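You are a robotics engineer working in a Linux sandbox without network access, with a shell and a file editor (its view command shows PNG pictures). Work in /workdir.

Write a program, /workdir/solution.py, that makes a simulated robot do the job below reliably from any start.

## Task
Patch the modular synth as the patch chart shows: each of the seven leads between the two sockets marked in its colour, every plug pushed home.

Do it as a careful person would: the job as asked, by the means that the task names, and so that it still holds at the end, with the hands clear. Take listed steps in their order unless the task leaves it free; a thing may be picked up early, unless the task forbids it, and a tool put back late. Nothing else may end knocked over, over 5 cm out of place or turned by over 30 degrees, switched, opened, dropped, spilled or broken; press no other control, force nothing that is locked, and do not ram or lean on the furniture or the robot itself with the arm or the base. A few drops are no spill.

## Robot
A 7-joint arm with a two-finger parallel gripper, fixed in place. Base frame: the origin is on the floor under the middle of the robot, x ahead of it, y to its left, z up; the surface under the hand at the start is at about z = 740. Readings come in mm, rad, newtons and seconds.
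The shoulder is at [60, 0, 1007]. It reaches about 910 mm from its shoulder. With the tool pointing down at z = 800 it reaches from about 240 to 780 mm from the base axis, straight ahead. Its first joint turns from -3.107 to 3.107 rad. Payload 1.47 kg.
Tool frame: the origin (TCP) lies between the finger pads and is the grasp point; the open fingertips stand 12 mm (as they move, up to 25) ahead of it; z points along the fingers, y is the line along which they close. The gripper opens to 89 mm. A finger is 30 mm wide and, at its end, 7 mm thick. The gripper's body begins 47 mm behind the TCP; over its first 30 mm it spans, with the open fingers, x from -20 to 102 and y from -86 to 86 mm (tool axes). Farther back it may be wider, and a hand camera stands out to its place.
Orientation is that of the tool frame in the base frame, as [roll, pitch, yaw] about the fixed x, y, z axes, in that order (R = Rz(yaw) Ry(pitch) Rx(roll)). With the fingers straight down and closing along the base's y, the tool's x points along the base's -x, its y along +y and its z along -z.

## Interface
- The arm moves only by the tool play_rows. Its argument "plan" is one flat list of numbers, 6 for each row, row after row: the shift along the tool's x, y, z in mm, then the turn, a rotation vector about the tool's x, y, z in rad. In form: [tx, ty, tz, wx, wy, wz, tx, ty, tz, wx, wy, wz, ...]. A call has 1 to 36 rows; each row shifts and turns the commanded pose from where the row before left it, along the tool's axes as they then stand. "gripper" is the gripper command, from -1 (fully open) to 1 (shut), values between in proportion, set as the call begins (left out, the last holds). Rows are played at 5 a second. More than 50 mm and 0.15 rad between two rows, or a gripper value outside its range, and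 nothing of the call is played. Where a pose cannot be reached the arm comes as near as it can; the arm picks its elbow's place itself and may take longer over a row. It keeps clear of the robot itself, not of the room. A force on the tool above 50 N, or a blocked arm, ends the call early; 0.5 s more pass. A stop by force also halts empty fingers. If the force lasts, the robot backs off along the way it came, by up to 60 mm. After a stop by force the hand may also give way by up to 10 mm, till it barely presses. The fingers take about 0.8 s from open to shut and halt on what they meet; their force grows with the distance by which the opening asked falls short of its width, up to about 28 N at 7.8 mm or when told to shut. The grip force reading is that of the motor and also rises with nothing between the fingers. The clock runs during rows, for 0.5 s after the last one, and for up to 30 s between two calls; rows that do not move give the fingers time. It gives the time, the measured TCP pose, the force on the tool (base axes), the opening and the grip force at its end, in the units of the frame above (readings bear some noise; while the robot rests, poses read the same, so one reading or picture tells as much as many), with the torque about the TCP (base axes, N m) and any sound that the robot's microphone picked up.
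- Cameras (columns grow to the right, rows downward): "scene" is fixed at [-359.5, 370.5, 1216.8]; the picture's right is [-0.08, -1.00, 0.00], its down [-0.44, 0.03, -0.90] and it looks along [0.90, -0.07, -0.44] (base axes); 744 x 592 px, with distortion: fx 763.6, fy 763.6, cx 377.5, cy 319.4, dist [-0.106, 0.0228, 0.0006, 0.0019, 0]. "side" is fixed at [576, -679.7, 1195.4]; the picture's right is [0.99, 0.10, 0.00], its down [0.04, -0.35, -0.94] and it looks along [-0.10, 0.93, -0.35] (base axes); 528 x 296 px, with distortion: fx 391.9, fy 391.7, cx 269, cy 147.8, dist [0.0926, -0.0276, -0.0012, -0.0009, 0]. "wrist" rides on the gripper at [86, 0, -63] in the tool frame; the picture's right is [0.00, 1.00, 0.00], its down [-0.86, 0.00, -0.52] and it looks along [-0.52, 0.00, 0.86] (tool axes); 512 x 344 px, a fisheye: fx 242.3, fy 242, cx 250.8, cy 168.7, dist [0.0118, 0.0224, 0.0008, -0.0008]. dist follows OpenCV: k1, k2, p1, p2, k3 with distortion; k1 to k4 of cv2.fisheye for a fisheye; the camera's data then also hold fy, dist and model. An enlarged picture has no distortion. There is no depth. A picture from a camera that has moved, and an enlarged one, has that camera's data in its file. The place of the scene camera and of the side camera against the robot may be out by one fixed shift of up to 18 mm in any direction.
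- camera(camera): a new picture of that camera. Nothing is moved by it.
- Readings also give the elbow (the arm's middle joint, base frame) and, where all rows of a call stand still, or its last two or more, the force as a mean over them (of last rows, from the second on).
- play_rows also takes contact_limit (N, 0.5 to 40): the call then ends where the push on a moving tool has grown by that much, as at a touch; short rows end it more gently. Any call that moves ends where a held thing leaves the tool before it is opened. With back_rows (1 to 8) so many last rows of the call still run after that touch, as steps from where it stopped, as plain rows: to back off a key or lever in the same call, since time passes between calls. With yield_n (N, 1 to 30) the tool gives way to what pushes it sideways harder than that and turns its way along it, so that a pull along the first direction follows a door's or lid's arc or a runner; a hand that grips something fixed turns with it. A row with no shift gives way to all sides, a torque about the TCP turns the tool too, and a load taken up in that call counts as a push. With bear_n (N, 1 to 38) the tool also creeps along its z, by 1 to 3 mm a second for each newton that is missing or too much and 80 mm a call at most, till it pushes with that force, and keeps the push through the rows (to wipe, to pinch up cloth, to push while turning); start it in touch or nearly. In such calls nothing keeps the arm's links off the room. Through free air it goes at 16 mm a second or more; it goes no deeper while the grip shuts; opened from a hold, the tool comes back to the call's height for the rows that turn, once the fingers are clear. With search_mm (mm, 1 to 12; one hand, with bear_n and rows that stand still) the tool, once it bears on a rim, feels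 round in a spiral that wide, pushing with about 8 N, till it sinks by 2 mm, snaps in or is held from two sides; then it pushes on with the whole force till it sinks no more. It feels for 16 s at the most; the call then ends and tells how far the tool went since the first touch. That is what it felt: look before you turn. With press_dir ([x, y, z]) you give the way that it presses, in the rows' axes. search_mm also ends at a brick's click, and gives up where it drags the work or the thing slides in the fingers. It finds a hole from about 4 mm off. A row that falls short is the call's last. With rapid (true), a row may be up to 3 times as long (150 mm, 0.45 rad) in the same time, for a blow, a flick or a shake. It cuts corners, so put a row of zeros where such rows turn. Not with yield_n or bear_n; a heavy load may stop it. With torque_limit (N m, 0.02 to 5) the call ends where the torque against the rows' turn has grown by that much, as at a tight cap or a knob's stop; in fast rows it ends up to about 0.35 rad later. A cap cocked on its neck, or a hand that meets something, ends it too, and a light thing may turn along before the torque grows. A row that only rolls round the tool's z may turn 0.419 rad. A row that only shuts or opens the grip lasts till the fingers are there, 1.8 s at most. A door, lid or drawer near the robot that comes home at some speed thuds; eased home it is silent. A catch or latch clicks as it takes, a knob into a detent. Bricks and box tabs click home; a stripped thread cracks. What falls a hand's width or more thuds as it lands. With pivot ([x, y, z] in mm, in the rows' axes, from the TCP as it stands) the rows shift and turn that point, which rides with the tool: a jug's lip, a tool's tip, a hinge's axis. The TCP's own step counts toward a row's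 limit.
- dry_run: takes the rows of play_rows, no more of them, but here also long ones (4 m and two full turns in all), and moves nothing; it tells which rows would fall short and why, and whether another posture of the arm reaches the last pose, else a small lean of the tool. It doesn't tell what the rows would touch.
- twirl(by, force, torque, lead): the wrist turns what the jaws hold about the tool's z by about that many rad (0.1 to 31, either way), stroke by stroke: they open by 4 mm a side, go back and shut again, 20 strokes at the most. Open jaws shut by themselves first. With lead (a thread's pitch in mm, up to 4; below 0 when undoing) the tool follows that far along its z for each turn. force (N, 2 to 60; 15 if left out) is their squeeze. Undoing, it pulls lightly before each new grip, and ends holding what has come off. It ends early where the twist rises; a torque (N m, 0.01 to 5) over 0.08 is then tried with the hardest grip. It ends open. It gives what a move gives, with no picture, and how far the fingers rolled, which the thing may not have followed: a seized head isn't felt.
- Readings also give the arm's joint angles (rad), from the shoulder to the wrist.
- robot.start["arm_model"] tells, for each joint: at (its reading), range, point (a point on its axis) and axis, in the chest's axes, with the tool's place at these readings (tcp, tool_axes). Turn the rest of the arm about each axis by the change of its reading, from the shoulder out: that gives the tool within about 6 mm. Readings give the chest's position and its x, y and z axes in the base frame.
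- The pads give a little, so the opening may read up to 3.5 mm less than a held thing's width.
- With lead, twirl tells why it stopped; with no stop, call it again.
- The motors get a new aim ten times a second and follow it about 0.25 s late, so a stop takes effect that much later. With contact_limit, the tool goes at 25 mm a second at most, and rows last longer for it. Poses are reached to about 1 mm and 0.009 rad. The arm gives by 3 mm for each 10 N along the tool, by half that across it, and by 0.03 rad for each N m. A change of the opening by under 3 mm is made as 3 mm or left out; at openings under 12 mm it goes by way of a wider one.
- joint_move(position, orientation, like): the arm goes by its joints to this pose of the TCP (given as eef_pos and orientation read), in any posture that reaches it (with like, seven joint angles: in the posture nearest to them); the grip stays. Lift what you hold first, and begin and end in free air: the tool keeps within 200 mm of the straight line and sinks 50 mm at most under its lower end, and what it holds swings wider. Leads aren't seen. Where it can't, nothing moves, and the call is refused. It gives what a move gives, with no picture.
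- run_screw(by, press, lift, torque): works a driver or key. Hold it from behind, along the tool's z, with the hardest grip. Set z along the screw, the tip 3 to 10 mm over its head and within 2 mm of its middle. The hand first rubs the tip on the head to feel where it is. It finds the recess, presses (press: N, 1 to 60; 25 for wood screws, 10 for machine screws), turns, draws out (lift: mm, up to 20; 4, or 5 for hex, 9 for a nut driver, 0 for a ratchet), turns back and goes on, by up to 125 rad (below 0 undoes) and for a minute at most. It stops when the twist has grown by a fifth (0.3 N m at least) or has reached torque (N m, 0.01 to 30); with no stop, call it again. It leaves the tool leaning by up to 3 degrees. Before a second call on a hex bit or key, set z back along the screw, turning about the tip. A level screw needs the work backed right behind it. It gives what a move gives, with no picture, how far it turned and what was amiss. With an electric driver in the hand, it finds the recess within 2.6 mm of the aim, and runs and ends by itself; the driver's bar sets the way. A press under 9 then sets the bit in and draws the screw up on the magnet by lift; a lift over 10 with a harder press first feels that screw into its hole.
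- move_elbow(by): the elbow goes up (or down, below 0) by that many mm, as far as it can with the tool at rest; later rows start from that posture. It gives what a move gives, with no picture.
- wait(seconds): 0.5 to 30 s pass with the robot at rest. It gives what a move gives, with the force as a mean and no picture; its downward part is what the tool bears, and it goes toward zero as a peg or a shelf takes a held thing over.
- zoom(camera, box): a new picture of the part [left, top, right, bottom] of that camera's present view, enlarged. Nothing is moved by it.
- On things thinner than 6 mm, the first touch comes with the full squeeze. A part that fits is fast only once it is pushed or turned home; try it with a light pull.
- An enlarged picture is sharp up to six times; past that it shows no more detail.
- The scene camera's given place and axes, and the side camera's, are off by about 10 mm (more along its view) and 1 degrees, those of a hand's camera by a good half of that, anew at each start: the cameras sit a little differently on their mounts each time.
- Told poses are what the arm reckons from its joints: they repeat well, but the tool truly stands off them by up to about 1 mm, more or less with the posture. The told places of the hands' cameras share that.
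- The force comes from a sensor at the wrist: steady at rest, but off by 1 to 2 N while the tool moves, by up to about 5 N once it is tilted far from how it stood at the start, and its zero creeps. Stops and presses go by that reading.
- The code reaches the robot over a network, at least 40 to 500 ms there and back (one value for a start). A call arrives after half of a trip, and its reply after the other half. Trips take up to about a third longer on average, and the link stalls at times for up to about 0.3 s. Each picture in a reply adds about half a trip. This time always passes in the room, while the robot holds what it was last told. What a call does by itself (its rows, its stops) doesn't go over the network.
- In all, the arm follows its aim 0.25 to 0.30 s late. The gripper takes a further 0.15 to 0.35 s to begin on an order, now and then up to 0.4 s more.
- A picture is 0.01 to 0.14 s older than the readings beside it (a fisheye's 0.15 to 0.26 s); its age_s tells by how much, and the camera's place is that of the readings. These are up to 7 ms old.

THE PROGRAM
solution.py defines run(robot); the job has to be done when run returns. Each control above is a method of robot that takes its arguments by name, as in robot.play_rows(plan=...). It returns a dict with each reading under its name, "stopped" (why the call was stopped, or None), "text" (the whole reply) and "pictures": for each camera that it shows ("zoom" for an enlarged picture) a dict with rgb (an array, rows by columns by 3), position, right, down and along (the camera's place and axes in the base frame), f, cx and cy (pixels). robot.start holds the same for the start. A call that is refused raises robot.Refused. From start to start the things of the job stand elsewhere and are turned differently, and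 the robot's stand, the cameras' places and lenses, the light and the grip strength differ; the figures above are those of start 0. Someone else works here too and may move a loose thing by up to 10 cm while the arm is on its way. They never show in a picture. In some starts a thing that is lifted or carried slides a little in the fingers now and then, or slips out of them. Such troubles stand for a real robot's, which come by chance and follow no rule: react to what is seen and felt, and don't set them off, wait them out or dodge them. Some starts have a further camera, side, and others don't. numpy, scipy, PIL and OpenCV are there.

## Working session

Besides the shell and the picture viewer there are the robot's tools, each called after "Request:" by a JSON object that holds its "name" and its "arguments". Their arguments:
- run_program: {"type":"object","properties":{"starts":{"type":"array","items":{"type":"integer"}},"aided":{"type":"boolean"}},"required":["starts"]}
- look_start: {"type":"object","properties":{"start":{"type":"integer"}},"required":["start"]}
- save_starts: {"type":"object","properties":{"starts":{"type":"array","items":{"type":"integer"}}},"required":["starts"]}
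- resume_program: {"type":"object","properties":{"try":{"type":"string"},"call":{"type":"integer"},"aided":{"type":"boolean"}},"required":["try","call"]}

Start 0 reads:
t: 0.0
eef_pos: [446.6, 251.8, 1037.4]
orientation: [-3.141, 0.0, 3.141]
wrist_force: [0.0, 0.0, 0.0]
ft_torque: [0.0, 0.0, 0.0]
gripper_width: 88.8
grasp_force: 0.1
joint angles: [0.583, -0.059, -0.007, 1.906, 0.0, 1.295, -2.564]
elbow: [88.8, 19.0, 1303.1]
chest position: [-0.2, -0.1, 1007.1]
chest axes: [[1.0, 0.0, 0.0], [0.0, 1.0, 0.0], [0.0, 0.0, 1.0]]
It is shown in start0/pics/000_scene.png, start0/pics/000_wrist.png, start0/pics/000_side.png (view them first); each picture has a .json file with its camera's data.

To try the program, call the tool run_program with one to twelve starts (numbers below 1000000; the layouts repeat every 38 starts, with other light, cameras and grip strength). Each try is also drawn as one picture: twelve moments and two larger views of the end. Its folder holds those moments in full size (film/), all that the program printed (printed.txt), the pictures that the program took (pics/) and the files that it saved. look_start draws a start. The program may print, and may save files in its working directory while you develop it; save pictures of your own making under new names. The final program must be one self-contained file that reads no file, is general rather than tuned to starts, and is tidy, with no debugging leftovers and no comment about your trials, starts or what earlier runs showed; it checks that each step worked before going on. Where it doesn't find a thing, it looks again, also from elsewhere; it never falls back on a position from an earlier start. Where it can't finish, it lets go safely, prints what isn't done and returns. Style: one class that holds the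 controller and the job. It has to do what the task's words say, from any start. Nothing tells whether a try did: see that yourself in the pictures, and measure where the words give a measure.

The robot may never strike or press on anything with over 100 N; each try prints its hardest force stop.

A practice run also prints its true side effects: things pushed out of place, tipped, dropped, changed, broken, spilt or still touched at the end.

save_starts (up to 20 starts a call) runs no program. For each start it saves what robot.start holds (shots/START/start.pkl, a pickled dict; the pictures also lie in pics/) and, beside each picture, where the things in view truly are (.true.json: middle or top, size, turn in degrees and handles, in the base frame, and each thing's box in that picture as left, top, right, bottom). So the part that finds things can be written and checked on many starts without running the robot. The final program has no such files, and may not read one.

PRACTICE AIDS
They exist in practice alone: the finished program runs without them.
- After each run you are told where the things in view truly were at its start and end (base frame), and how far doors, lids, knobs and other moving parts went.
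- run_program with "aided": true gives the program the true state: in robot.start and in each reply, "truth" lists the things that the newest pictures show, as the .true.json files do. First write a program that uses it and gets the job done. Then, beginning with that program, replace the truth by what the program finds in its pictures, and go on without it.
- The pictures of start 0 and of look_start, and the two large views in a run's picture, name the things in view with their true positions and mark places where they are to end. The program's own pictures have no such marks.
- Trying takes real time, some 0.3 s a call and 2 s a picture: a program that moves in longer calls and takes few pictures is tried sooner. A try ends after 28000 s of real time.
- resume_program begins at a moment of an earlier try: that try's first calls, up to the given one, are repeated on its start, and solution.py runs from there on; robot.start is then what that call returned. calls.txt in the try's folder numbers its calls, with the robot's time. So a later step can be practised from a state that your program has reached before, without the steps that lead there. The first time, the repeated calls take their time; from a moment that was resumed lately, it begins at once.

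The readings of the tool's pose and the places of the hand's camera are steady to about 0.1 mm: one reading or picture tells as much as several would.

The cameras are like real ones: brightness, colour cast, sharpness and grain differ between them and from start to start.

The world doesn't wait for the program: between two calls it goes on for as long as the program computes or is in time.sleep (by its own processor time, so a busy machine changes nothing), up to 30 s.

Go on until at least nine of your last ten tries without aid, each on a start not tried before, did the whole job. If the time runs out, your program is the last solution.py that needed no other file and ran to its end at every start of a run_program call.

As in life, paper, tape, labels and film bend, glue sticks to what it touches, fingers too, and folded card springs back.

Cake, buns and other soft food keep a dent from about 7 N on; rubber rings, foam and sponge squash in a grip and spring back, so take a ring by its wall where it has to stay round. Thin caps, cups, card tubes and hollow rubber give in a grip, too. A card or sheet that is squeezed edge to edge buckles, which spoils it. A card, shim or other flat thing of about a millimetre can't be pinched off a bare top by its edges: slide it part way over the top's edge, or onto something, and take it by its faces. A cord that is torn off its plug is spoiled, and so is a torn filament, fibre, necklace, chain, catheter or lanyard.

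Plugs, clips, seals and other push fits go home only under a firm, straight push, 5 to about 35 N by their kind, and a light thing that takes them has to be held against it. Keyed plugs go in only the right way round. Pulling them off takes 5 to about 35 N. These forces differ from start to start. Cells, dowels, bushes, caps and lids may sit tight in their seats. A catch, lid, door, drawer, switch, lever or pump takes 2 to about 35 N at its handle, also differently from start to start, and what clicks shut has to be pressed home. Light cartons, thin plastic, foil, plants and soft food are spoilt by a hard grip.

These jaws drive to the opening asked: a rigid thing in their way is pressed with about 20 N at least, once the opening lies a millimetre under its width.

```bash
cd /workdir; ls -laR . | head -50; cat start0/pics/*.json; nproc; free -g; python3 -V; python3 -c "import cv2, numpy, scipy; print(cv2.__version__, numpy.__version__, scipy.__version__)"
```

```text
.:
total 16
drwxr-xr-x  4 agent agent 4096 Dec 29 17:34 .
drwxr-xr-x 22 root  root  4096 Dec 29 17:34 ..
drwxr-xr-x  2 agent agent 4096 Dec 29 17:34 pics
drwxr-xr-x  3 agent agent 4096 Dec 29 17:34 start0

./pics:
total 8
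drwxr-xr-x 2 agent agent 4096 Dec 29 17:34 .
drwxr-xr-x 4 agent agent 4096 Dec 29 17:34 ..

./start0:
total 12
drwxr-xr-x 3 agent agent 4096 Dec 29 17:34 .
drwxr-xr-x 4 agent agent 4096 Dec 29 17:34 ..
drwxr-xr-x 2 agent agent 4096 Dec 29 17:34 pics

./start0/pics:
total 1228
drwxr-xr-x 2 agent agent   4096 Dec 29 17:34 .
drwxr-xr-x 3 agent agent   4096 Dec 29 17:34 ..
-rw-r--r-- 1 agent agent    275 Jan  1  1970 000_scene.json
-rw-r--r-- 1 agent agent 700396 Jan  1  1970 000_scene.png
-rw-r--r-- 1 agent agent    276 Jan  1  1970 000_side.json
-rw-r--r-- 1 agent agent 244244 Jan  1  1970 000_side.png
-rw-r--r-- 1 agent agent    266 Jan  1  1970 000_wrist.json
-rw-r--r-- 1 agent agent 286853 Jan  1  1970 000_wrist.png
{"position": [-359.5, 370.5, 1216.8], "right": [-0.0758, -0.9971, 0.0], "down": [-0.4382, 0.0333, -0.8982], "along": [0.8957, -0.0681, -0.4395], "f": 763.6, "cx": 377.5, "cy": 319.4, "fy": 763.6, "dist": [-0.106, 0.0228, 0.0006, 0.0019, 0], "model": "radial", "age_s": 0.041}{"position": [576.0, -679.7, 1195.4], "right": [0.9945, 0.1044, 0.0], "down": [0.0368, -0.3508, -0.9357], "along": [-0.0977, 0.9306, -0.3528], "f": 391.9, "cx": 269.0, "cy": 147.8, "fy": 391.7, "dist": [0.0926, -0.0276, -0.0012, -0.0009, 0], "model": "radial", "age_s": 0.038}{"position": [360.6, 252.2, 1101.0], "right": [0.0011, 1.0, 0.0], "down": [0.8553, -0.001, 0.5182], "along": [0.5182, -0.0005, -0.8553], "f": 242.3, "cx": 250.8, "cy": 168.7, "fy": 242.0, "dist": [0.0118, 0.0224, 0.0008, -0.0008], "model": "fisheye", "age_s": 0.224}2
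               total        used        free      shared  buff/cache   available
Mem:               3           0           3           0           0           3
Swap:              0           0           0
Python 3.13.15
4.12.0 2.3.5 1.16.1
```

View /workdir/start0/pics/000_scene.png

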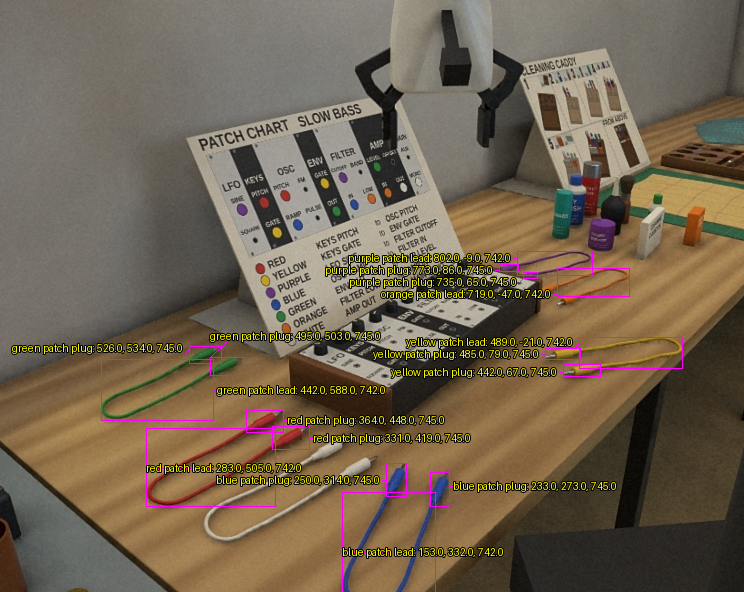

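View /workdir/start0/pics/000_wrist.png

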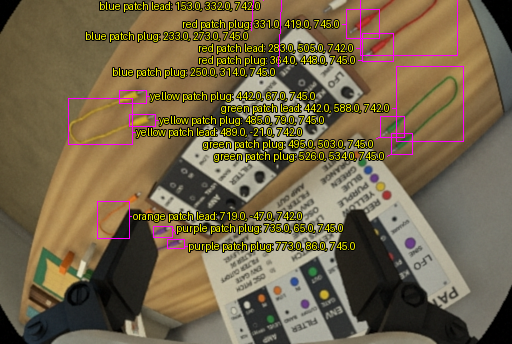

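View /workdir/start0/pics/000_side.png

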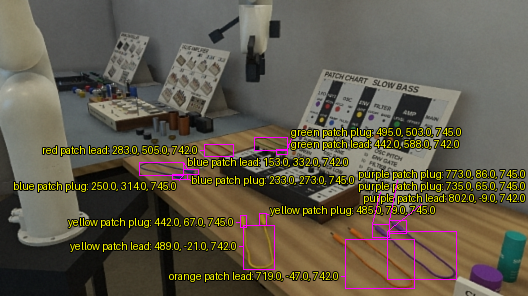

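Request:
{"name": "save_starts", "arguments": {"starts": [0,1,2,3,4,5,6,7,8,9,10,11,12,13,14,15,16,17,18,19]}}

```text
shots/0: start.pkl, pics/000_scene.true.json, pics/000_wrist.true.json, pics/000_side.true.json
shots/1: start.pkl, pics/000_scene.true.json, pics/000_wrist.true.json, pics/000_side.true.json
shots/2: start.pkl, pics/000_scene.true.json, pics/000_wrist.true.json, pics/000_side.true.json
shots/3: start.pkl, pics/000_scene.true.json, pics/000_wrist.true.json, pics/000_side.true.json
shots/4: start.pkl, pics/000_scene.true.json, pics/000_wrist.true.json, pics/000_side.true.json
shots/5: start.pkl, pics/000_scene.true.json, pics/000_wrist.true.json, pics/000_side.true.json
shots/6: start.pkl, pics/000_scene.true.json, pics/000_wrist.true.json, pics/000_side.true.json
shots/7: start.pkl, pics/000_scene.true.json, pics/000_wrist.true.json, pics/000_side.true.json
shots/8: start.pkl, pics/000_scene.true.json, pics/000_wrist.true.json, pics/000_side.true.json
shots/9: start.pkl, pics/000_scene.true.json, pics/000_wrist.true.json, pics/000_side.true.json
shots/10: start.pkl, pics/000_scene.true.json, pics/000_wrist.true.json, pics/000_side.true.json
shots/11: start.pkl, pics/000_scene.true.json, pics/000_wrist.true.json, pics/000_side.true.json
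shots/12: start.pkl, pics/000_scene.true.json, pics/000_wrist.true.json, pics/000_side.true.json
shots/13: start.pkl, pics/000_scene.true.json, pics/000_wrist.true.json, pics/000_side.true.json
shots/14: start.pkl, pics/000_scene.true.json, pics/000_wrist.true.json, pics/000_side.true.json
shots/15: start.pkl, pics/000_scene.true.json, pics/000_wrist.true.json, pics/000_side.true.json
shots/16: start.pkl, pics/000_scene.true.json, pics/000_wrist.true.json, pics/000_side.true.json
shots/17: start.pkl, pics/000_scene.true.json, pics/000_wrist.true.json, pics/000_side.true.json
shots/18: start.pkl, pics/000_scene.true.json, pics/000_wrist.true.json, pics/000_side.true.json
shots/19: start.pkl, pics/000_scene.true.json, pics/000_wrist.true.json, pics/000_side.true.json
```

```bash
cd /workdir; ls -R shots/0; python3 -c "
import json
for c in ['scene','wrist','side']:
    d=json.load(open(f'shots/0/pics/000_{c}.true.json'))
    print(c, type(d))
    for t in (d if isinstance(d,list) else d.items()): print(t)
"
python3 -c "
import pickle
d=pickle.load(open('shots/0/start.pkl','rb'))
for k,v in d.items():
    if k=='pictures':
        for c,p in v.items(): print(c,{a:(b if a!='rgb' else b.shape) for a,b in p.items()})
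    else: print(k,v)
"
```

```text
shots/0:
pics
start.pkl

shots/0/pics:
000_scene.json
000_scene.png
000_scene.true.json
000_side.json
000_side.png
000_side.true.json
000_wrist.json
000_wrist.png
000_wrist.true.json
scene <class 'dict'>
('time_s', 0.0)
('things', [{'name': 'red patch lead', 'centre': [283.0, 505.0, 742.0], 'corners': [[315.0, 436.0, 745.0], [348.0, 466.0, 745.0], [256.0, 556.0, 742.0], [233.0, 532.0, 742.0]], 'top_z': 745.0, 'box': [146, 428, 275, 506]}, {'name': 'red patch plug', 'centre': [331.0, 419.0, 745.0], 'size': [10.0, 10.0, 50.0], 'yaw': -135.0, 'tilt': 90, 'foot_top_z': [740.0, 750.0], 'box': [272, 426, 309, 449]}, {'name': 'red patch plug', 'centre': [364.0, 448.0, 745.0], 'size': [10.0, 10.0, 50.0], 'yaw': -135.0, 'tilt': 90, 'foot_top_z': [740.0, 750.0], 'box': [246, 410, 283, 432]}, {'name': 'yellow patch lead', 'centre': [489.0, -21.0, 742.0], 'corners': [[487.0, -83.0, 742.0], [518.0, -76.0, 742.0], [491.0, 55.0, 745.0], [448.0, 44.0, 745.0]], 'top_z': 745.0, 'box': [579, 337, 682, 368]}, {'name': 'yellow patch plug', 'centre': [442.0, 67.0, 745.0], 'size': [10.0, 10.0, 50.0], 'yaw': -162.0, 'tilt': 90, 'foot_top_z': [740.0, 750.0], 'box': [563, 364, 600, 376]}, {'name': 'yellow patch plug', 'centre': [485.0, 79.0, 745.0], 'size': [10.0, 10.0, 50.0], 'yaw': -162.0, 'tilt': 90, 'foot_top_z': [740.0, 750.0], 'box': [545, 348, 580, 359]}, {'name': 'purple patch lead', 'centre': [802.0, -9.0, 742.0], 'corners': [[815.0, -69.0, 742.0], [844.0, -56.0, 742.0], [785.0, 66.0, 745.0], [747.0, 44.0, 745.0]], 'top_z': 745.0, 'box': [517, 251, 592, 275]}, {'name': 'purple patch plug', 'centre': [735.0, 65.0, 745.0], 'size': [10.0, 10.0, 50.0], 'yaw': -148.0, 'tilt': 90, 'foot_top_z': [740.0, 750.0], 'box': [523, 272, 537, 278]}, {'name': 'purple patch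 plug', 'centre': [773.0, 86.0, 745.0], 'size': [10.0, 10.0, 50.0], 'yaw': -147.0, 'tilt': 90, 'foot_top_z': [740.0, 750.0], 'box': [499, 264, 518, 271]}, {'name': 'blue patch lead', 'centre': [153.0, 332.0, 742.0], 'corners': [[93.0, 340.0, 742.0], [211.0, 283.0, 745.0], [228.0, 323.0, 745.0], [108.0, 368.0, 742.0]], 'top_z': 745.0, 'box': [342, 492, 435, 608]}, {'name': 'blue patch plug', 'centre': [233.0, 273.0, 745.0], 'size': [10.0, 10.0, 50.0], 'yaw': -111.0, 'tilt': 90, 'foot_top_z': [740.0, 750.0], 'box': [430, 472, 449, 506]}, {'name': 'blue patch plug', 'centre': [250.0, 314.0, 745.0], 'size': [10.0, 10.0, 50.0], 'yaw': -111.0, 'tilt': 90, 'foot_top_z': [740.0, 750.0], 'box': [386, 463, 406, 496]}, {'name': 'green patch lead', 'centre': [442.0, 588.0, 742.0], 'corners': [[388.0, 617.0, 742.0], [478.0, 520.0, 745.0], [509.0, 551.0, 745.0], [413.0, 641.0, 742.0]], 'top_z': 745.0, 'box': [101, 359, 213, 420]}, {'name': 'green patch plug', 'centre': [495.0, 503.0, 745.0], 'size': [10.0, 10.0, 50.0], 'yaw': -132.0, 'tilt': 90, 'foot_top_z': [740.0, 750.0], 'box': [210, 357, 243, 375]}, {'name': 'green patch plug', 'centre': [526.0, 534.0, 745.0], 'size': [10.0, 10.0, 50.0], 'yaw': -132.0, 'tilt': 90, 'foot_top_z': [740.0, 750.0], 'box': [189, 346, 221, 363]}, {'name': 'orange patch lead', 'centre': [719.0, -47.0, 742.0], 'corners': [[737.0, -106.0, 742.0], [765.0, -89.0, 742.0], [696.0, 26.0, 745.0], [660.0, 1.0, 745.0]], 'top_z': 745.0, 'box': [557, 268, 629, 296]}])
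wrist <class 'dict'>
('time_s', 0.0)
('things', [{'name': 'red patch lead', 'centre': [283.0, 505.0, 742.0], 'corners': [[315.0, 436.0, 745.0], [348.0, 466.0, 745.0], [256.0, 556.0, 742.0], [233.0, 532.0, 742.0]], 'top_z': 745.0, 'box': [360, -41, 457, 55]}, {'name': 'red patch plug', 'centre': [331.0, 419.0, 745.0], 'size': [10.0, 10.0, 50.0], 'yaw': -135.0, 'tilt': 90, 'foot_top_z': [740.0, 750.0], 'box': [346, 9, 379, 38]}, {'name': 'red patch plug', 'centre': [364.0, 448.0, 745.0], 'size': [10.0, 10.0, 50.0], 'yaw': -135.0, 'tilt': 90, 'foot_top_z': [740.0, 750.0], 'box': [362, 33, 393, 61]}, {'name': 'yellow patch lead', 'centre': [489.0, -21.0, 742.0], 'corners': [[487.0, -83.0, 742.0], [518.0, -76.0, 742.0], [491.0, 55.0, 745.0], [448.0, 44.0, 745.0]], 'top_z': 745.0, 'box': [68, 98, 132, 144]}, {'name': 'yellow patch plug', 'centre': [442.0, 67.0, 745.0], 'size': [10.0, 10.0, 50.0], 'yaw': -162.0, 'tilt': 90, 'foot_top_z': [740.0, 750.0], 'box': [119, 90, 146, 103]}, {'name': 'yellow patch plug', 'centre': [485.0, 79.0, 745.0], 'size': [10.0, 10.0, 50.0], 'yaw': -162.0, 'tilt': 90, 'foot_top_z': [740.0, 750.0], 'box': [129, 114, 155, 126]}, {'name': 'purple patch lead', 'centre': [802.0, -9.0, 742.0], 'corners': [[815.0, -69.0, 742.0], [844.0, -56.0, 742.0], [785.0, 66.0, 745.0], [747.0, 44.0, 745.0]], 'top_z': 745.0}, {'name': 'purple patch plug', 'centre': [735.0, 65.0, 745.0], 'size': [10.0, 10.0, 50.0], 'yaw': -148.0, 'tilt': 90, 'foot_top_z': [740.0, 750.0], 'box': [153, 226, 172, 237]}, {'name': 'purple patch plug', 'centre': [773.0, 86.0, 745.0], 'size': [10.0, 10.0, 50.0], 'yaw': -147.0, 'tilt': 90, 'foot_top_z': [740.0, 750.0], 'box': [167, 239, 184, 248]}, {'name': 'blue patch lead', 'centre': [153.0, 332.0, 742.0], 'corners': [[93.0, 340.0, 742.0], [211.0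, 283.0, 745.0], [228.0, 323.0, 745.0], [108.0, 368.0, 742.0]], 'top_z': 745.0, 'box': [267, -120, 357, -45]}, {'name': 'blue patch plug', 'centre': [233.0, 273.0, 745.0], 'size': [10.0, 10.0, 50.0], 'yaw': -111.0, 'tilt': 90, 'foot_top_z': [740.0, 750.0], 'box': [255, -68, 276, -37]}, {'name': 'blue patch plug', 'centre': [250.0, 314.0, 745.0], 'size': [10.0, 10.0, 50.0], 'yaw': -111.0, 'tilt': 90, 'foot_top_z': [740.0, 750.0], 'box': [282, -56, 308, -22]}, {'name': 'green patch lead', 'centre': [442.0, 588.0, 742.0], 'corners': [[388.0, 617.0, 742.0], [478.0, 520.0, 745.0], [509.0, 551.0, 745.0], [413.0, 641.0, 742.0]], 'top_z': 745.0, 'box': [396, 66, 463, 141]}, {'name': 'green patch plug', 'centre': [495.0, 503.0, 745.0], 'size': [10.0, 10.0, 50.0], 'yaw': -132.0, 'tilt': 90, 'foot_top_z': [740.0, 750.0], 'box': [380, 116, 404, 137]}, {'name': 'green patch plug', 'centre': [526.0, 534.0, 745.0], 'size': [10.0, 10.0, 50.0], 'yaw': -132.0, 'tilt': 90, 'foot_top_z': [740.0, 750.0], 'box': [391, 133, 412, 154]}, {'name': 'orange patch lead', 'centre': [719.0, -47.0, 742.0], 'corners': [[737.0, -106.0, 742.0], [765.0, -89.0, 742.0], [696.0, 26.0, 745.0], [660.0, 1.0, 745.0]], 'top_z': 745.0, 'box': [97, 201, 129, 238]}])
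side <class 'dict'>
('time_s', 0.0)
('things', [{'name': 'red patch lead', 'centre': [283.0, 505.0, 742.0], 'corners': [[315.0, 436.0, 745.0], [348.0, 466.0, 745.0], [256.0, 556.0, 742.0], [233.0, 532.0, 742.0]], 'top_z': 745.0, 'box': [204, 144, 233, 156]}, {'name': 'red patch plug', 'centre': [331.0, 419.0, 745.0], 'size': [10.0, 10.0, 50.0], 'yaw': -135.0, 'tilt': 90, 'foot_top_z': [740.0, 750.0]}, {'name': 'red patch plug', 'centre': [364.0, 448.0, 745.0], 'size': [10.0, 10.0, 50.0], 'yaw': -135.0, 'tilt': 90, 'foot_top_z': [740.0, 750.0]}, {'name': 'yellow patch lead', 'centre': [489.0, -21.0, 742.0], 'corners': [[487.0, -83.0, 742.0], [518.0, -76.0, 742.0], [491.0, 55.0, 745.0], [448.0, 44.0, 745.0]], 'top_z': 745.0, 'box': [243, 225, 274, 269]}, {'name': 'yellow patch plug', 'centre': [442.0, 67.0, 745.0], 'size': [10.0, 10.0, 50.0], 'yaw': -162.0, 'tilt': 90, 'foot_top_z': [740.0, 750.0], 'box': [240, 215, 246, 227]}, {'name': 'yellow patch plug', 'centre': [485.0, 79.0, 745.0], 'size': [10.0, 10.0, 50.0], 'yaw': -162.0, 'tilt': 90, 'foot_top_z': [740.0, 750.0], 'box': [259, 213, 266, 225]}, {'name': 'purple patch lead', 'centre': [802.0, -9.0, 742.0], 'corners': [[815.0, -69.0, 742.0], [844.0, -56.0, 742.0], [785.0, 66.0, 745.0], [747.0, 44.0, 745.0]], 'top_z': 745.0, 'box': [387, 231, 456, 279]}, {'name': 'purple patch plug', 'centre': [735.0, 65.0, 745.0], 'size': [10.0, 10.0, 50.0], 'yaw': -148.0, 'tilt': 90, 'foot_top_z': [740.0, 750.0], 'box': [372, 224, 389, 237]}, {'name': 'purple patch plug', 'centre': [773.0, 86.0, 745.0], 'size': [10.0, 10.0, 50.0], 'yaw': -147.0, 'tilt': 90, 'foot_top_z': [740.0, 750.0], 'box': [389, 220, 406, 233]}, {'name': 'blue patch lead', 'centre': [153.0, 332.0, 742.0], 'corners': [[93.0, 340.0, 742.0], [211.0, 283.0, 745.0], [228.0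, 323.0, 745.0], [108.0, 368.0, 742.0]], 'top_z': 745.0, 'box': [139, 162, 183, 175]}, {'name': 'blue patch plug', 'centre': [233.0, 273.0, 745.0], 'size': [10.0, 10.0, 50.0], 'yaw': -111.0, 'tilt': 90, 'foot_top_z': [740.0, 750.0], 'box': [172, 174, 187, 179]}, {'name': 'blue patch plug', 'centre': [250.0, 314.0, 745.0], 'size': [10.0, 10.0, 50.0], 'yaw': -111.0, 'tilt': 90, 'foot_top_z': [740.0, 750.0], 'box': [183, 169, 198, 174]}, {'name': 'green patch lead', 'centre': [442.0, 588.0, 742.0], 'corners': [[388.0, 617.0, 742.0], [478.0, 520.0, 745.0], [509.0, 551.0, 745.0], [413.0, 641.0, 742.0]], 'top_z': 745.0, 'box': [254, 137, 287, 150]}, {'name': 'green patch plug', 'centre': [495.0, 503.0, 745.0], 'size': [10.0, 10.0, 50.0], 'yaw': -132.0, 'tilt': 90, 'foot_top_z': [740.0, 750.0], 'box': [276, 149, 287, 154]}, {'name': 'green patch plug', 'centre': [526.0, 534.0, 745.0], 'size': [10.0, 10.0, 50.0], 'yaw': -132.0, 'tilt': 90, 'foot_top_z': [740.0, 750.0]}, {'name': 'orange patch lead', 'centre': [719.0, -47.0, 742.0], 'corners': [[737.0, -106.0, 742.0], [765.0, -89.0, 742.0], [696.0, 26.0, 745.0], [660.0, 1.0, 745.0]], 'top_z': 745.0, 'box': [345, 239, 414, 288]}])
stopped None
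text t: 0.0
eef_pos: [446.6, 251.8, 1037.4]
orientation: [-3.141, 0.0, 3.141]
wrist_force: [0.0, 0.0, 0.0]
ft_torque: [0.0, 0.0, 0.0]
gripper_width: 88.8
grasp_force: 0.1
joint angles: [0.583, -0.059, -0.007, 1.906, 0.0, 1.295, -2.564]
elbow: [88.8, 19.0, 1303.1]
chest position: [-0.2, -0.1, 1007.1]
chest axes: [[1.0, 0.0, 0.0], [0.0, 1.0, 0.0], [0.0, 0.0, 1.0]]
t 0.0
eef_pos [446.6, 251.8, 1037.4]
orientation [-3.141, 0.0, 3.141]
wrist_force [0.0, 0.0, 0.0]
ft_torque [0.0, 0.0, 0.0]
gripper_width 88.8
grasp_force 0.1
joint angles [0.583, -0.059, -0.007, 1.906, 0.0, 1.295, -2.564]
elbow [88.8, 19.0, 1303.1]
chest position [-0.2, -0.1, 1007.1]
chest axes [[1.0, 0.0, 0.0], [0.0, 1.0, 0.0], [0.0, 0.0, 1.0]]
scene {'position': array([-359.5,  370.5, 1216.8]), 'right': array([-0.0758, -0.9971,  0.    ]), 'down': array([-0.4382,  0.0333, -0.8982]), 'along': array([ 0.8957, -0.0681, -0.4395]), 'f': 763.6, 'cx': 377.5, 'cy': 319.4, 'fy': 763.6, 'dist': array([-0.106 ,  0.0228,  0.0006,  0.0019,  0.    ]), 'model': 'radial', 'age_s': 0.041, 'rgb': (592, 744, 3)}
wrist {'position': array([ 360.6,  252.2, 1101. ]), 'right': array([0.0011, 1.    , 0.    ]), 'down': array([ 0.8553, -0.001 ,  0.5182]), 'along': array([ 5.182e-01, -5.000e-04, -8.553e-01]), 'f': 242.3, 'cx': 250.8, 'cy': 168.7, 'fy': 242.0, 'dist': array([ 0.0118,  0.0224,  0.0008, -0.0008]), 'model': 'fisheye', 'age_s': 0.224, 'rgb': (344, 512, 3)}
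side {'position': array([ 576. , -679.7, 1195.4]), 'right': array([0.9945, 0.1044, 0.    ]), 'down': array([ 0.0368, -0.3508, -0.9357]), 'along': array([-0.0977,  0.9306, -0.3528]), 'f': 391.9, 'cx': 269.0, 'cy': 147.8, 'fy': 391.7, 'dist': array([ 0.0926, -0.0276, -0.0012, -0.0009,  0.    ]), 'model': 'radial', 'age_s': 0.038, 'rgb': (296, 528, 3)}
arm_model {'at': [0.58364, -0.05986, -0.00611, 1.90573, -0.00087, 1.29573, -2.56354], 'range': [[-3.05433, 3.05433], [-2.02458, 2.05949], [-3.05433, 3.05433], [-0.05236, 3.15905], [-3.05433, 3.05433], [-1.65806, 3.10669], [-3.05433, 3.05433]], 'point': [[60.0, 0.0, 0.0], [60.0, 0.0, 0.0], [45.4, -9.7, 292.5], [89.3, 18.9, 295.6], [383.1, 210.4, 277.2], [383.1, 210.4, 277.2], [446.8, 251.9, 180.2]], 'axis': [[0.0, 0.0, 1.0], [-0.5511, 0.8345, 0.0], [-0.05, -0.033, 0.9982], [-0.5459, 0.8378, 0.0004], [0.8063, 0.5255, -0.2716], [-0.5461, 0.8377, -0.0005], [0.0003, -0.0004, -1.0]], 'slides': [False, False, False, False, False, False, False], 'tcp': [446.8, 251.8, 30.4], 'tool_axes': [[-1.0, 0.0003, -0.0003], [0.0003, 1.0, -0.0004], [0.0003, -0.0004, -1.0]]}
```

Request:
{"name": "save_starts", "arguments": {"starts": [20,21,22,23,24,25,26,27]}}

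```text
shots/20: start.pkl, pics/000_scene.true.json, pics/000_wrist.true.json, pics/000_side.true.json
shots/21: start.pkl, pics/000_scene.true.json, pics/000_wrist.true.json, pics/000_side.true.json
shots/22: start.pkl, pics/000_scene.true.json, pics/000_wrist.true.json, pics/000_side.true.json
shots/23: start.pkl, pics/000_scene.true.json, pics/000_wrist.true.json, pics/000_side.true.json
shots/24: start.pkl, pics/000_scene.true.json, pics/000_wrist.true.json, pics/000_side.true.json
shots/25: start.pkl, pics/000_scene.true.json, pics/000_wrist.true.json, pics/000_side.true.json
shots/26: start.pkl, pics/000_scene.true.json, pics/000_wrist.true.json, pics/000_side.true.json
shots/27: start.pkl, pics/000_scene.true.json, pics/000_wrist.true.json, pics/000_side.true.json
```

```bash
cd /workdir; mkdir -p dev/out; cat > dev/montage.py <<'E'
import sys, cv2, numpy as np
def montage(ims, cols, scale=1.0):
    h=max(i.shape[0] for i in ims); w=max(i.shape[1] for i in ims)
    rows=(len(ims)+cols-1)//cols
    M=np.zeros((rows*h,cols*w,3),np.uint8)
    for k,i in enumerate(ims):
        r,c=divmod(k,cols); M[r*h:r*h+i.shape[0],c*w:c*w+i.shape[1]]=i
    if scale!=1: M=cv2.resize(M,None,fx=scale,fy=scale,interpolation=cv2.INTER_AREA if scale<1 else cv2.INTER_CUBIC)
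    return M
if __name__=='__main__':
    out,cols,scale=sys.argv[1],int(sys.argv[2]),float(sys.argv[3])
    ims=[]
    for f in sys.argv[4:]:
        i=cv2.imread(f); cv2.putText(i,f[-32:],(3,14),0,0.45,(0,255,255),1); ims.append(i)
    cv2.imwrite(out,montage(ims,cols,scale))
E
python3 dev/montage.py dev/out/m.png 3 0.85 shots/{1,2,3,4,5,6}/pics/000_scene.png; python3 dev/montage.py dev/out/m2.png 4 0.95 shots/{0,1,2,3,4,5,6,7,8,9,10,11}/pics/000_wrist.png
```

```text
(no output)
```

View /workdir/dev/out/m.png

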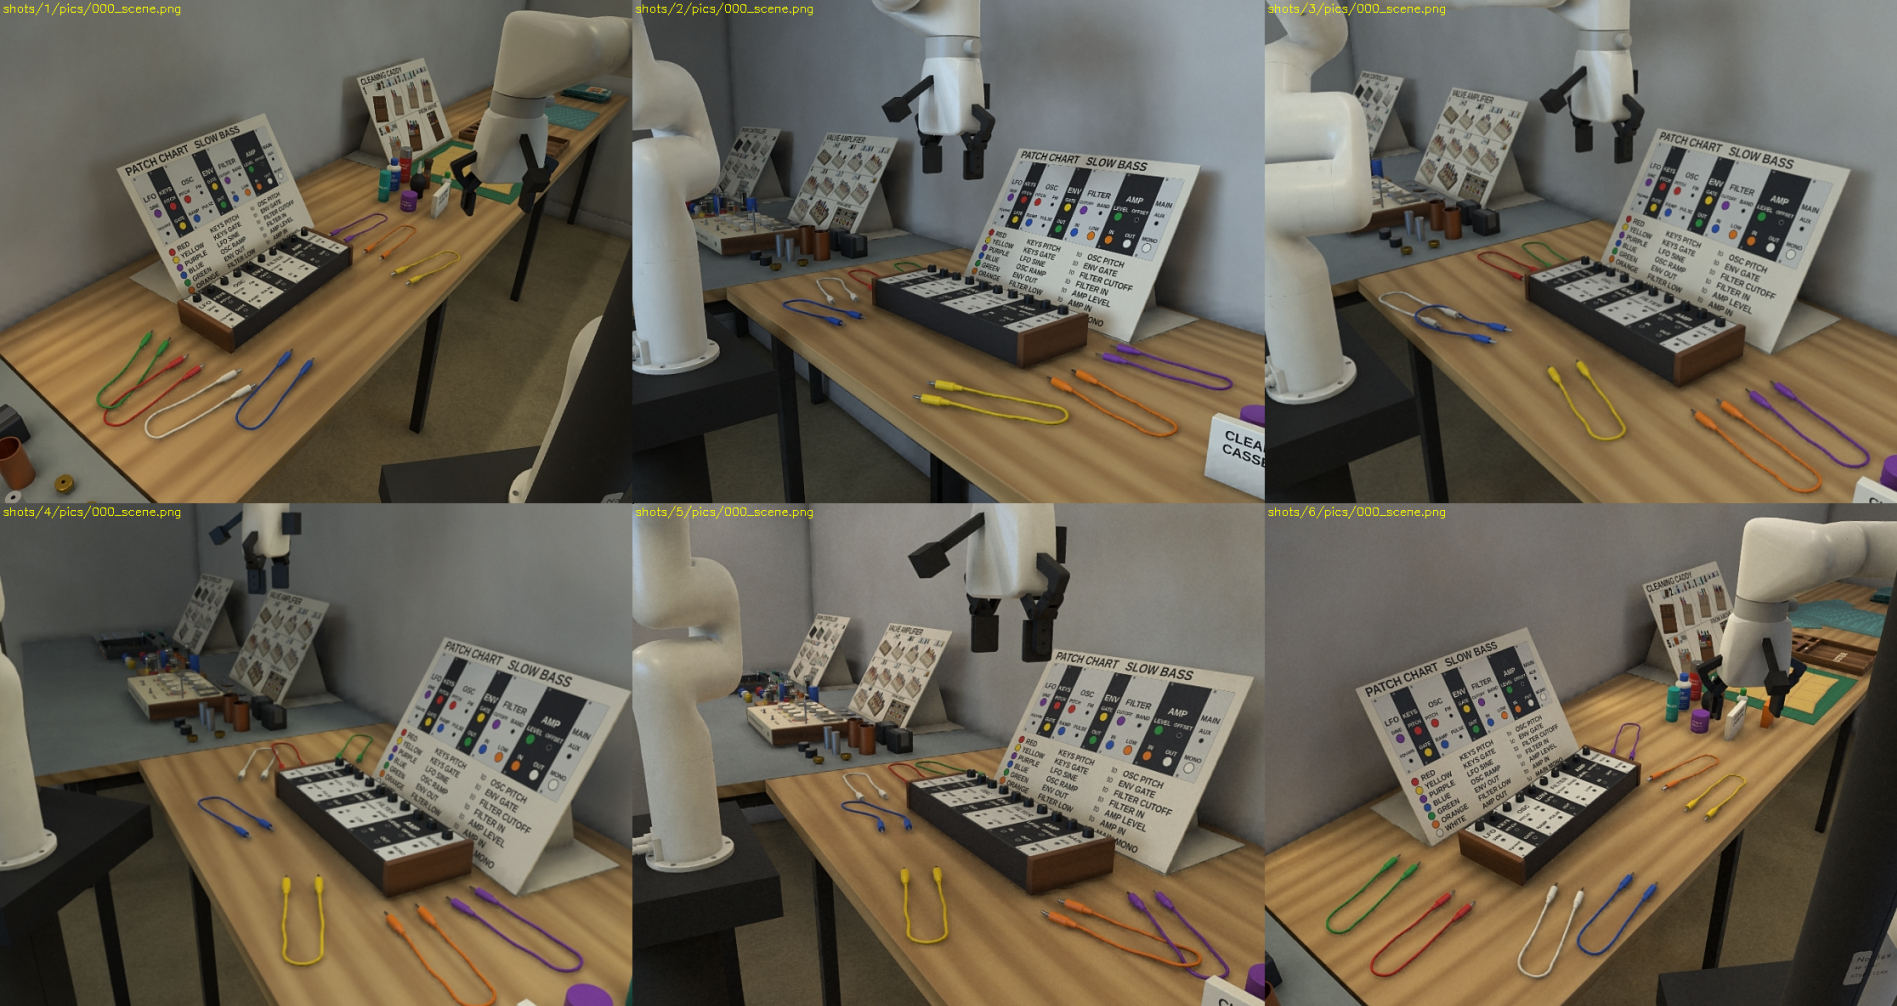

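View /workdir/dev/out/m2.png

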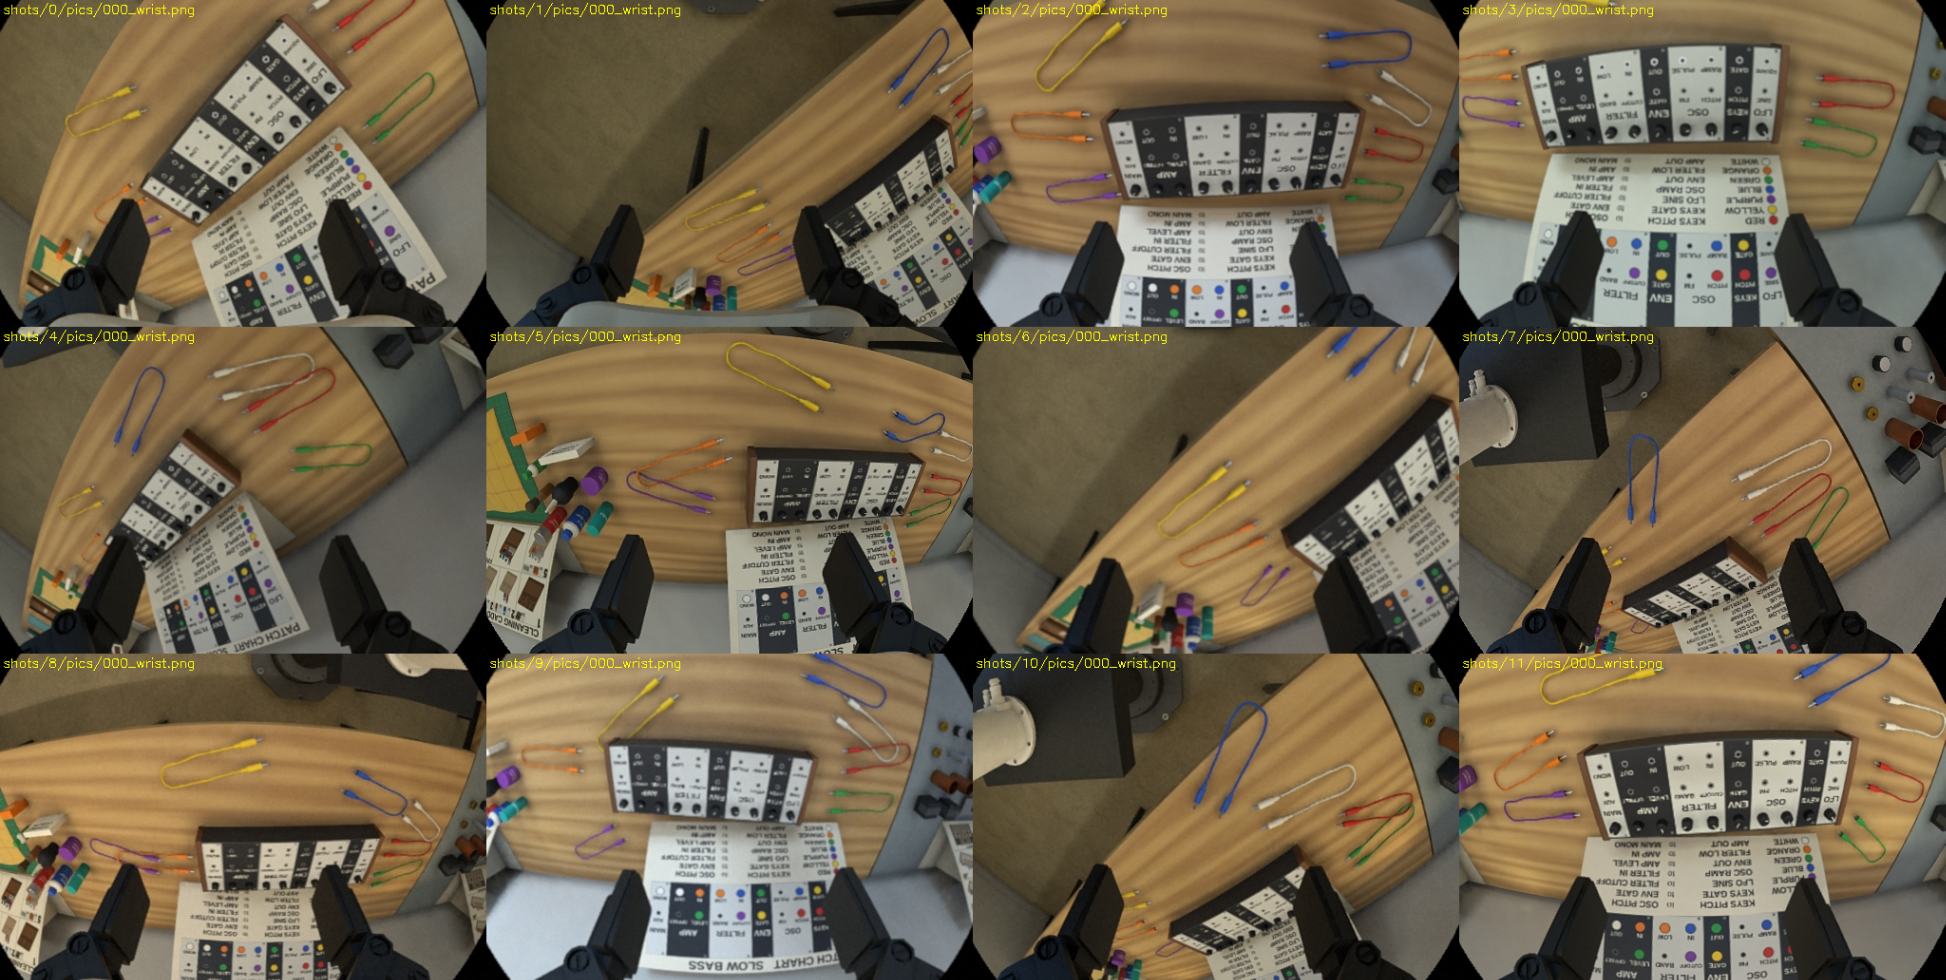

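```bash
cd /workdir; python3 dev/montage.py dev/out/m.png 5 0.52 shots/{7,8,9,10,11,12,13,14,15,16,17,18,19,20,21,22,23,24,25,26}/pics/000_scene.png
python3 - <<'E'
import json,pickle,collections,os
names=collections.Counter()
for s in range(28):
    d=pickle.load(open(f'shots/{s}/start.pkl','rb'))
    th={}
    for c in ['scene','wrist','side']:
        f=f'shots/{s}/pics/000_{c}.true.json'
        if os.path.exists(f):
            for t in json.load(open(f))['things']:
                th[(t['name'],tuple(t['centre']))]=t
                names[t['name']]+=1
    print(s,d['eef_pos'],d['orientation'],d['chest position'],list(d['pictures']),d['pictures']['scene']['position'],d['pictures']['scene']['rgb'].shape,d['pictures']['wrist']['f'], len(th))
    for k,t in th.items():
        if 'patch' not in k[0]: print('    ',t)
print(names)
E
```

```text
0 [446.6, 251.8, 1037.4] [-3.141, 0.0, 3.141] [-0.2, -0.1, 1007.1] ['scene', 'wrist', 'side'] [-359.5  370.5 1216.8] (592, 744, 3) 242.3 16
1 [416.0, -7.0, 1015.8] [-3.138, 0.002, -3.14] [0.0, -0.0, 1006.9] ['scene', 'wrist', 'side'] [-252.   371.2 1374.2] (592, 744, 3) 242.3 16
2 [425.4, -182.3, 1005.8] [3.141, 0.0, -3.14] [-0.1, 0.1, 1007.1] ['scene', 'wrist', 'side'] [-123.1 -908.4 1091.1] (592, 744, 3) 242.3 16
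3 [527.5, -82.1, 1022.0] [3.142, 0.0, 3.142] [-0.2, 0.1, 1006.8] ['scene', 'wrist', 'side'] [ -89.8 -855.3 1237.4] (592, 744, 3) 242.3 16
4 [318.7, 409.8, 1101.4] [3.141, 0.002, -3.141] [-0.1, -0.1, 1006.9] ['scene', 'wrist', 'side'] [ 780.1 -632.7 1194.7] (592, 744, 3) 242.3 16
5 [366.6, -371.1, 1062.5] [3.141, 0.0, -3.14] [-0.1, -0.1, 1007.1] ['scene', 'wrist', 'side'] [  -4.2 -930.2 1114.3] (592, 744, 3) 242.3 16
6 [444.6, 34.0, 1000.5] [3.142, 0.002, -3.141] [0.1, 0.0, 1006.9] ['scene', 'wrist', 'side'] [-344.   371.6 1380.9] (592, 744, 3) 242.3 16
7 [96.5, 388.7, 1025.8] [3.14, -0.002, 3.14] [-0.0, 0.1, 1007.0] ['scene', 'wrist', 'side'] [ 806.4 -491.3 1127.4] (592, 744, 3) 242.3 16
8 [270.2, -300.4, 1047.0] [3.141, 0.0, 3.141] [-0.0, -0.0, 1007.0] ['scene', 'wrist', 'side'] [  39.5  417.7 1539.6] (592, 744, 3) 242.3 16
9 [447.2, -53.7, 1098.2] [-3.142, 0.0, 3.141] [-0.0, 0.0, 1007.1] ['scene', 'wrist', 'side'] [ 167.1  755.6 1117. ] (592, 744, 3) 242.3 16
10 [118.4, 353.8, 1003.6] [3.141, 0.0, 3.141] [0.0, -0.0, 1007.0] ['scene', 'wrist', 'side'] [ 499.  -489.8 1252.5] (592, 744, 3) 242.3 16
11 [428.9, -173.8, 1006.1] [3.141, 0.0, -3.14] [0.1, -0.1, 1007.1] ['scene', 'wrist', 'side'] [ -52.2 -898.  1227.1] (592, 744, 3) 242.3 16
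12 [369.3, 129.3, 1091.5] [3.142, 0.0, 3.142] [-0.1, 0.0, 1007.0] ['scene', 'wrist', 'side'] [-153.6 -595.7 1518.7] (592, 744, 3) 242.3 16
13 [433.5, 311.6, 1027.0] [-3.142, 0.0, -3.14] [-0.1, -0.0, 1007.1] ['scene', 'wrist', 'side'] [ 447.3 -592.2 1155.5] (592, 744, 3) 242.3 16
14 [414.9, -205.4, 1043.9] [-3.141, 0.0, 3.141] [0.1, -0.1, 1006.9] ['scene', 'wrist', 'side'] [-368.9 -918.3 1738.1] (592, 744, 3) 242.3 16
15 [203.0, 344.6, 1035.3] [-3.141, 0.002, 3.14] [0.0, -0.0, 1007.0] ['scene', 'wrist', 'side'] [ 863.4 -474.8 1154.5] (592, 744, 3) 242.3 16
16 [434.5, 310.5, 1052.0] [3.141, 0.0, -3.142] [0.1, 0.2, 1006.9] ['scene', 'wrist', 'side'] [ 350.  -564.5 1215. ] (592, 744, 3) 242.3 16
17 [384.1, 371.0, 1087.4] [-3.141, 0.0, 3.141] [0.1, -0.0, 1007.1] ['scene', 'wrist', 'side'] [ 751.7 -558.6 1236.6] (592, 744, 3) 242.3 16
18 [421.3, 145.8, 1017.7] [-3.142, 0.0, -3.141] [-0.2, 0.2, 1006.9] ['scene', 'wrist', 'side'] [ 741.3 -428.  1273.4] (592, 744, 3) 242.3 16
19 [307.0, 363.6, 1058.4] [-3.141, 0.0, -3.142] [0.0, -0.0, 1007.0] ['scene', 'wrist', 'side'] [ 446.2 -581.1 1107.6] (592, 744, 3) 242.3 16
20 [376.6, -108.7, 1083.2] [3.141, -0.001, -3.142] [0.1, 0.1, 1006.8] ['scene', 'wrist', 'side'] [ -14.7 -757.1 1494.7] (592, 744, 3) 242.3 16
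21 [392.9, 218.0, 1088.6] [-3.141, 0.002, -3.14] [-0.1, 0.0, 1007.1] ['scene', 'wrist', 'side'] [  76.9  758.  1214.6] (592, 744, 3) 242.3 16
22 [441.6, 300.6, 998.2] [-3.141, 0.002, -3.142] [-0.1, -0.2, 1006.9] ['scene', 'wrist', 'side'] [ 697.7 -621.7 1111.5] (592, 744, 3) 242.3 16
23 [502.6, -7.3, 1042.5] [-3.14, 0.0, -3.141] [-0.0, 0.0, 1007.2] ['scene', 'wrist', 'side'] [  93.8  752.1 1093.2] (592, 744, 3) 242.3 16
24 [397.0, 213.3, 1089.8] [-3.14, -0.002, 3.142] [-0.1, -0.0, 1007.2] ['scene', 'wrist', 'side'] [  -6.1 -635.2 1495.4] (592, 744, 3) 242.3 16
25 [366.3, 138.2, 1105.2] [3.141, 0.0, -3.142] [0.1, 0.0, 1007.0] ['scene', 'wrist', 'side'] [-162.1  623.6 1406.1] (592, 744, 3) 242.3 16
26 [442.2, 161.1, 1071.0] [3.142, 0.0, -3.142] [-0.0, -0.0, 1007.0] ['scene', 'wrist', 'side'] [ 504.8 -685.8 1132.1] (592, 744, 3) 242.3 16
27 [377.5, 104.7, 1074.6] [3.141, 0.0, -3.142] [0.1, 0.1, 1007.1] ['scene', 'wrist', 'side'] [ 734.  -529.2 1213.7] (592, 744, 3) 242.3 16
Counter({'red patch plug': 168, 'yellow patch plug': 168, 'purple patch plug': 168, 'blue patch plug': 168, 'green patch plug': 168, 'red patch lead': 84, 'yellow patch lead': 84, 'purple patch lead': 84, 'blue patch lead': 84, 'green patch lead': 84, 'orange patch lead': 84})
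```

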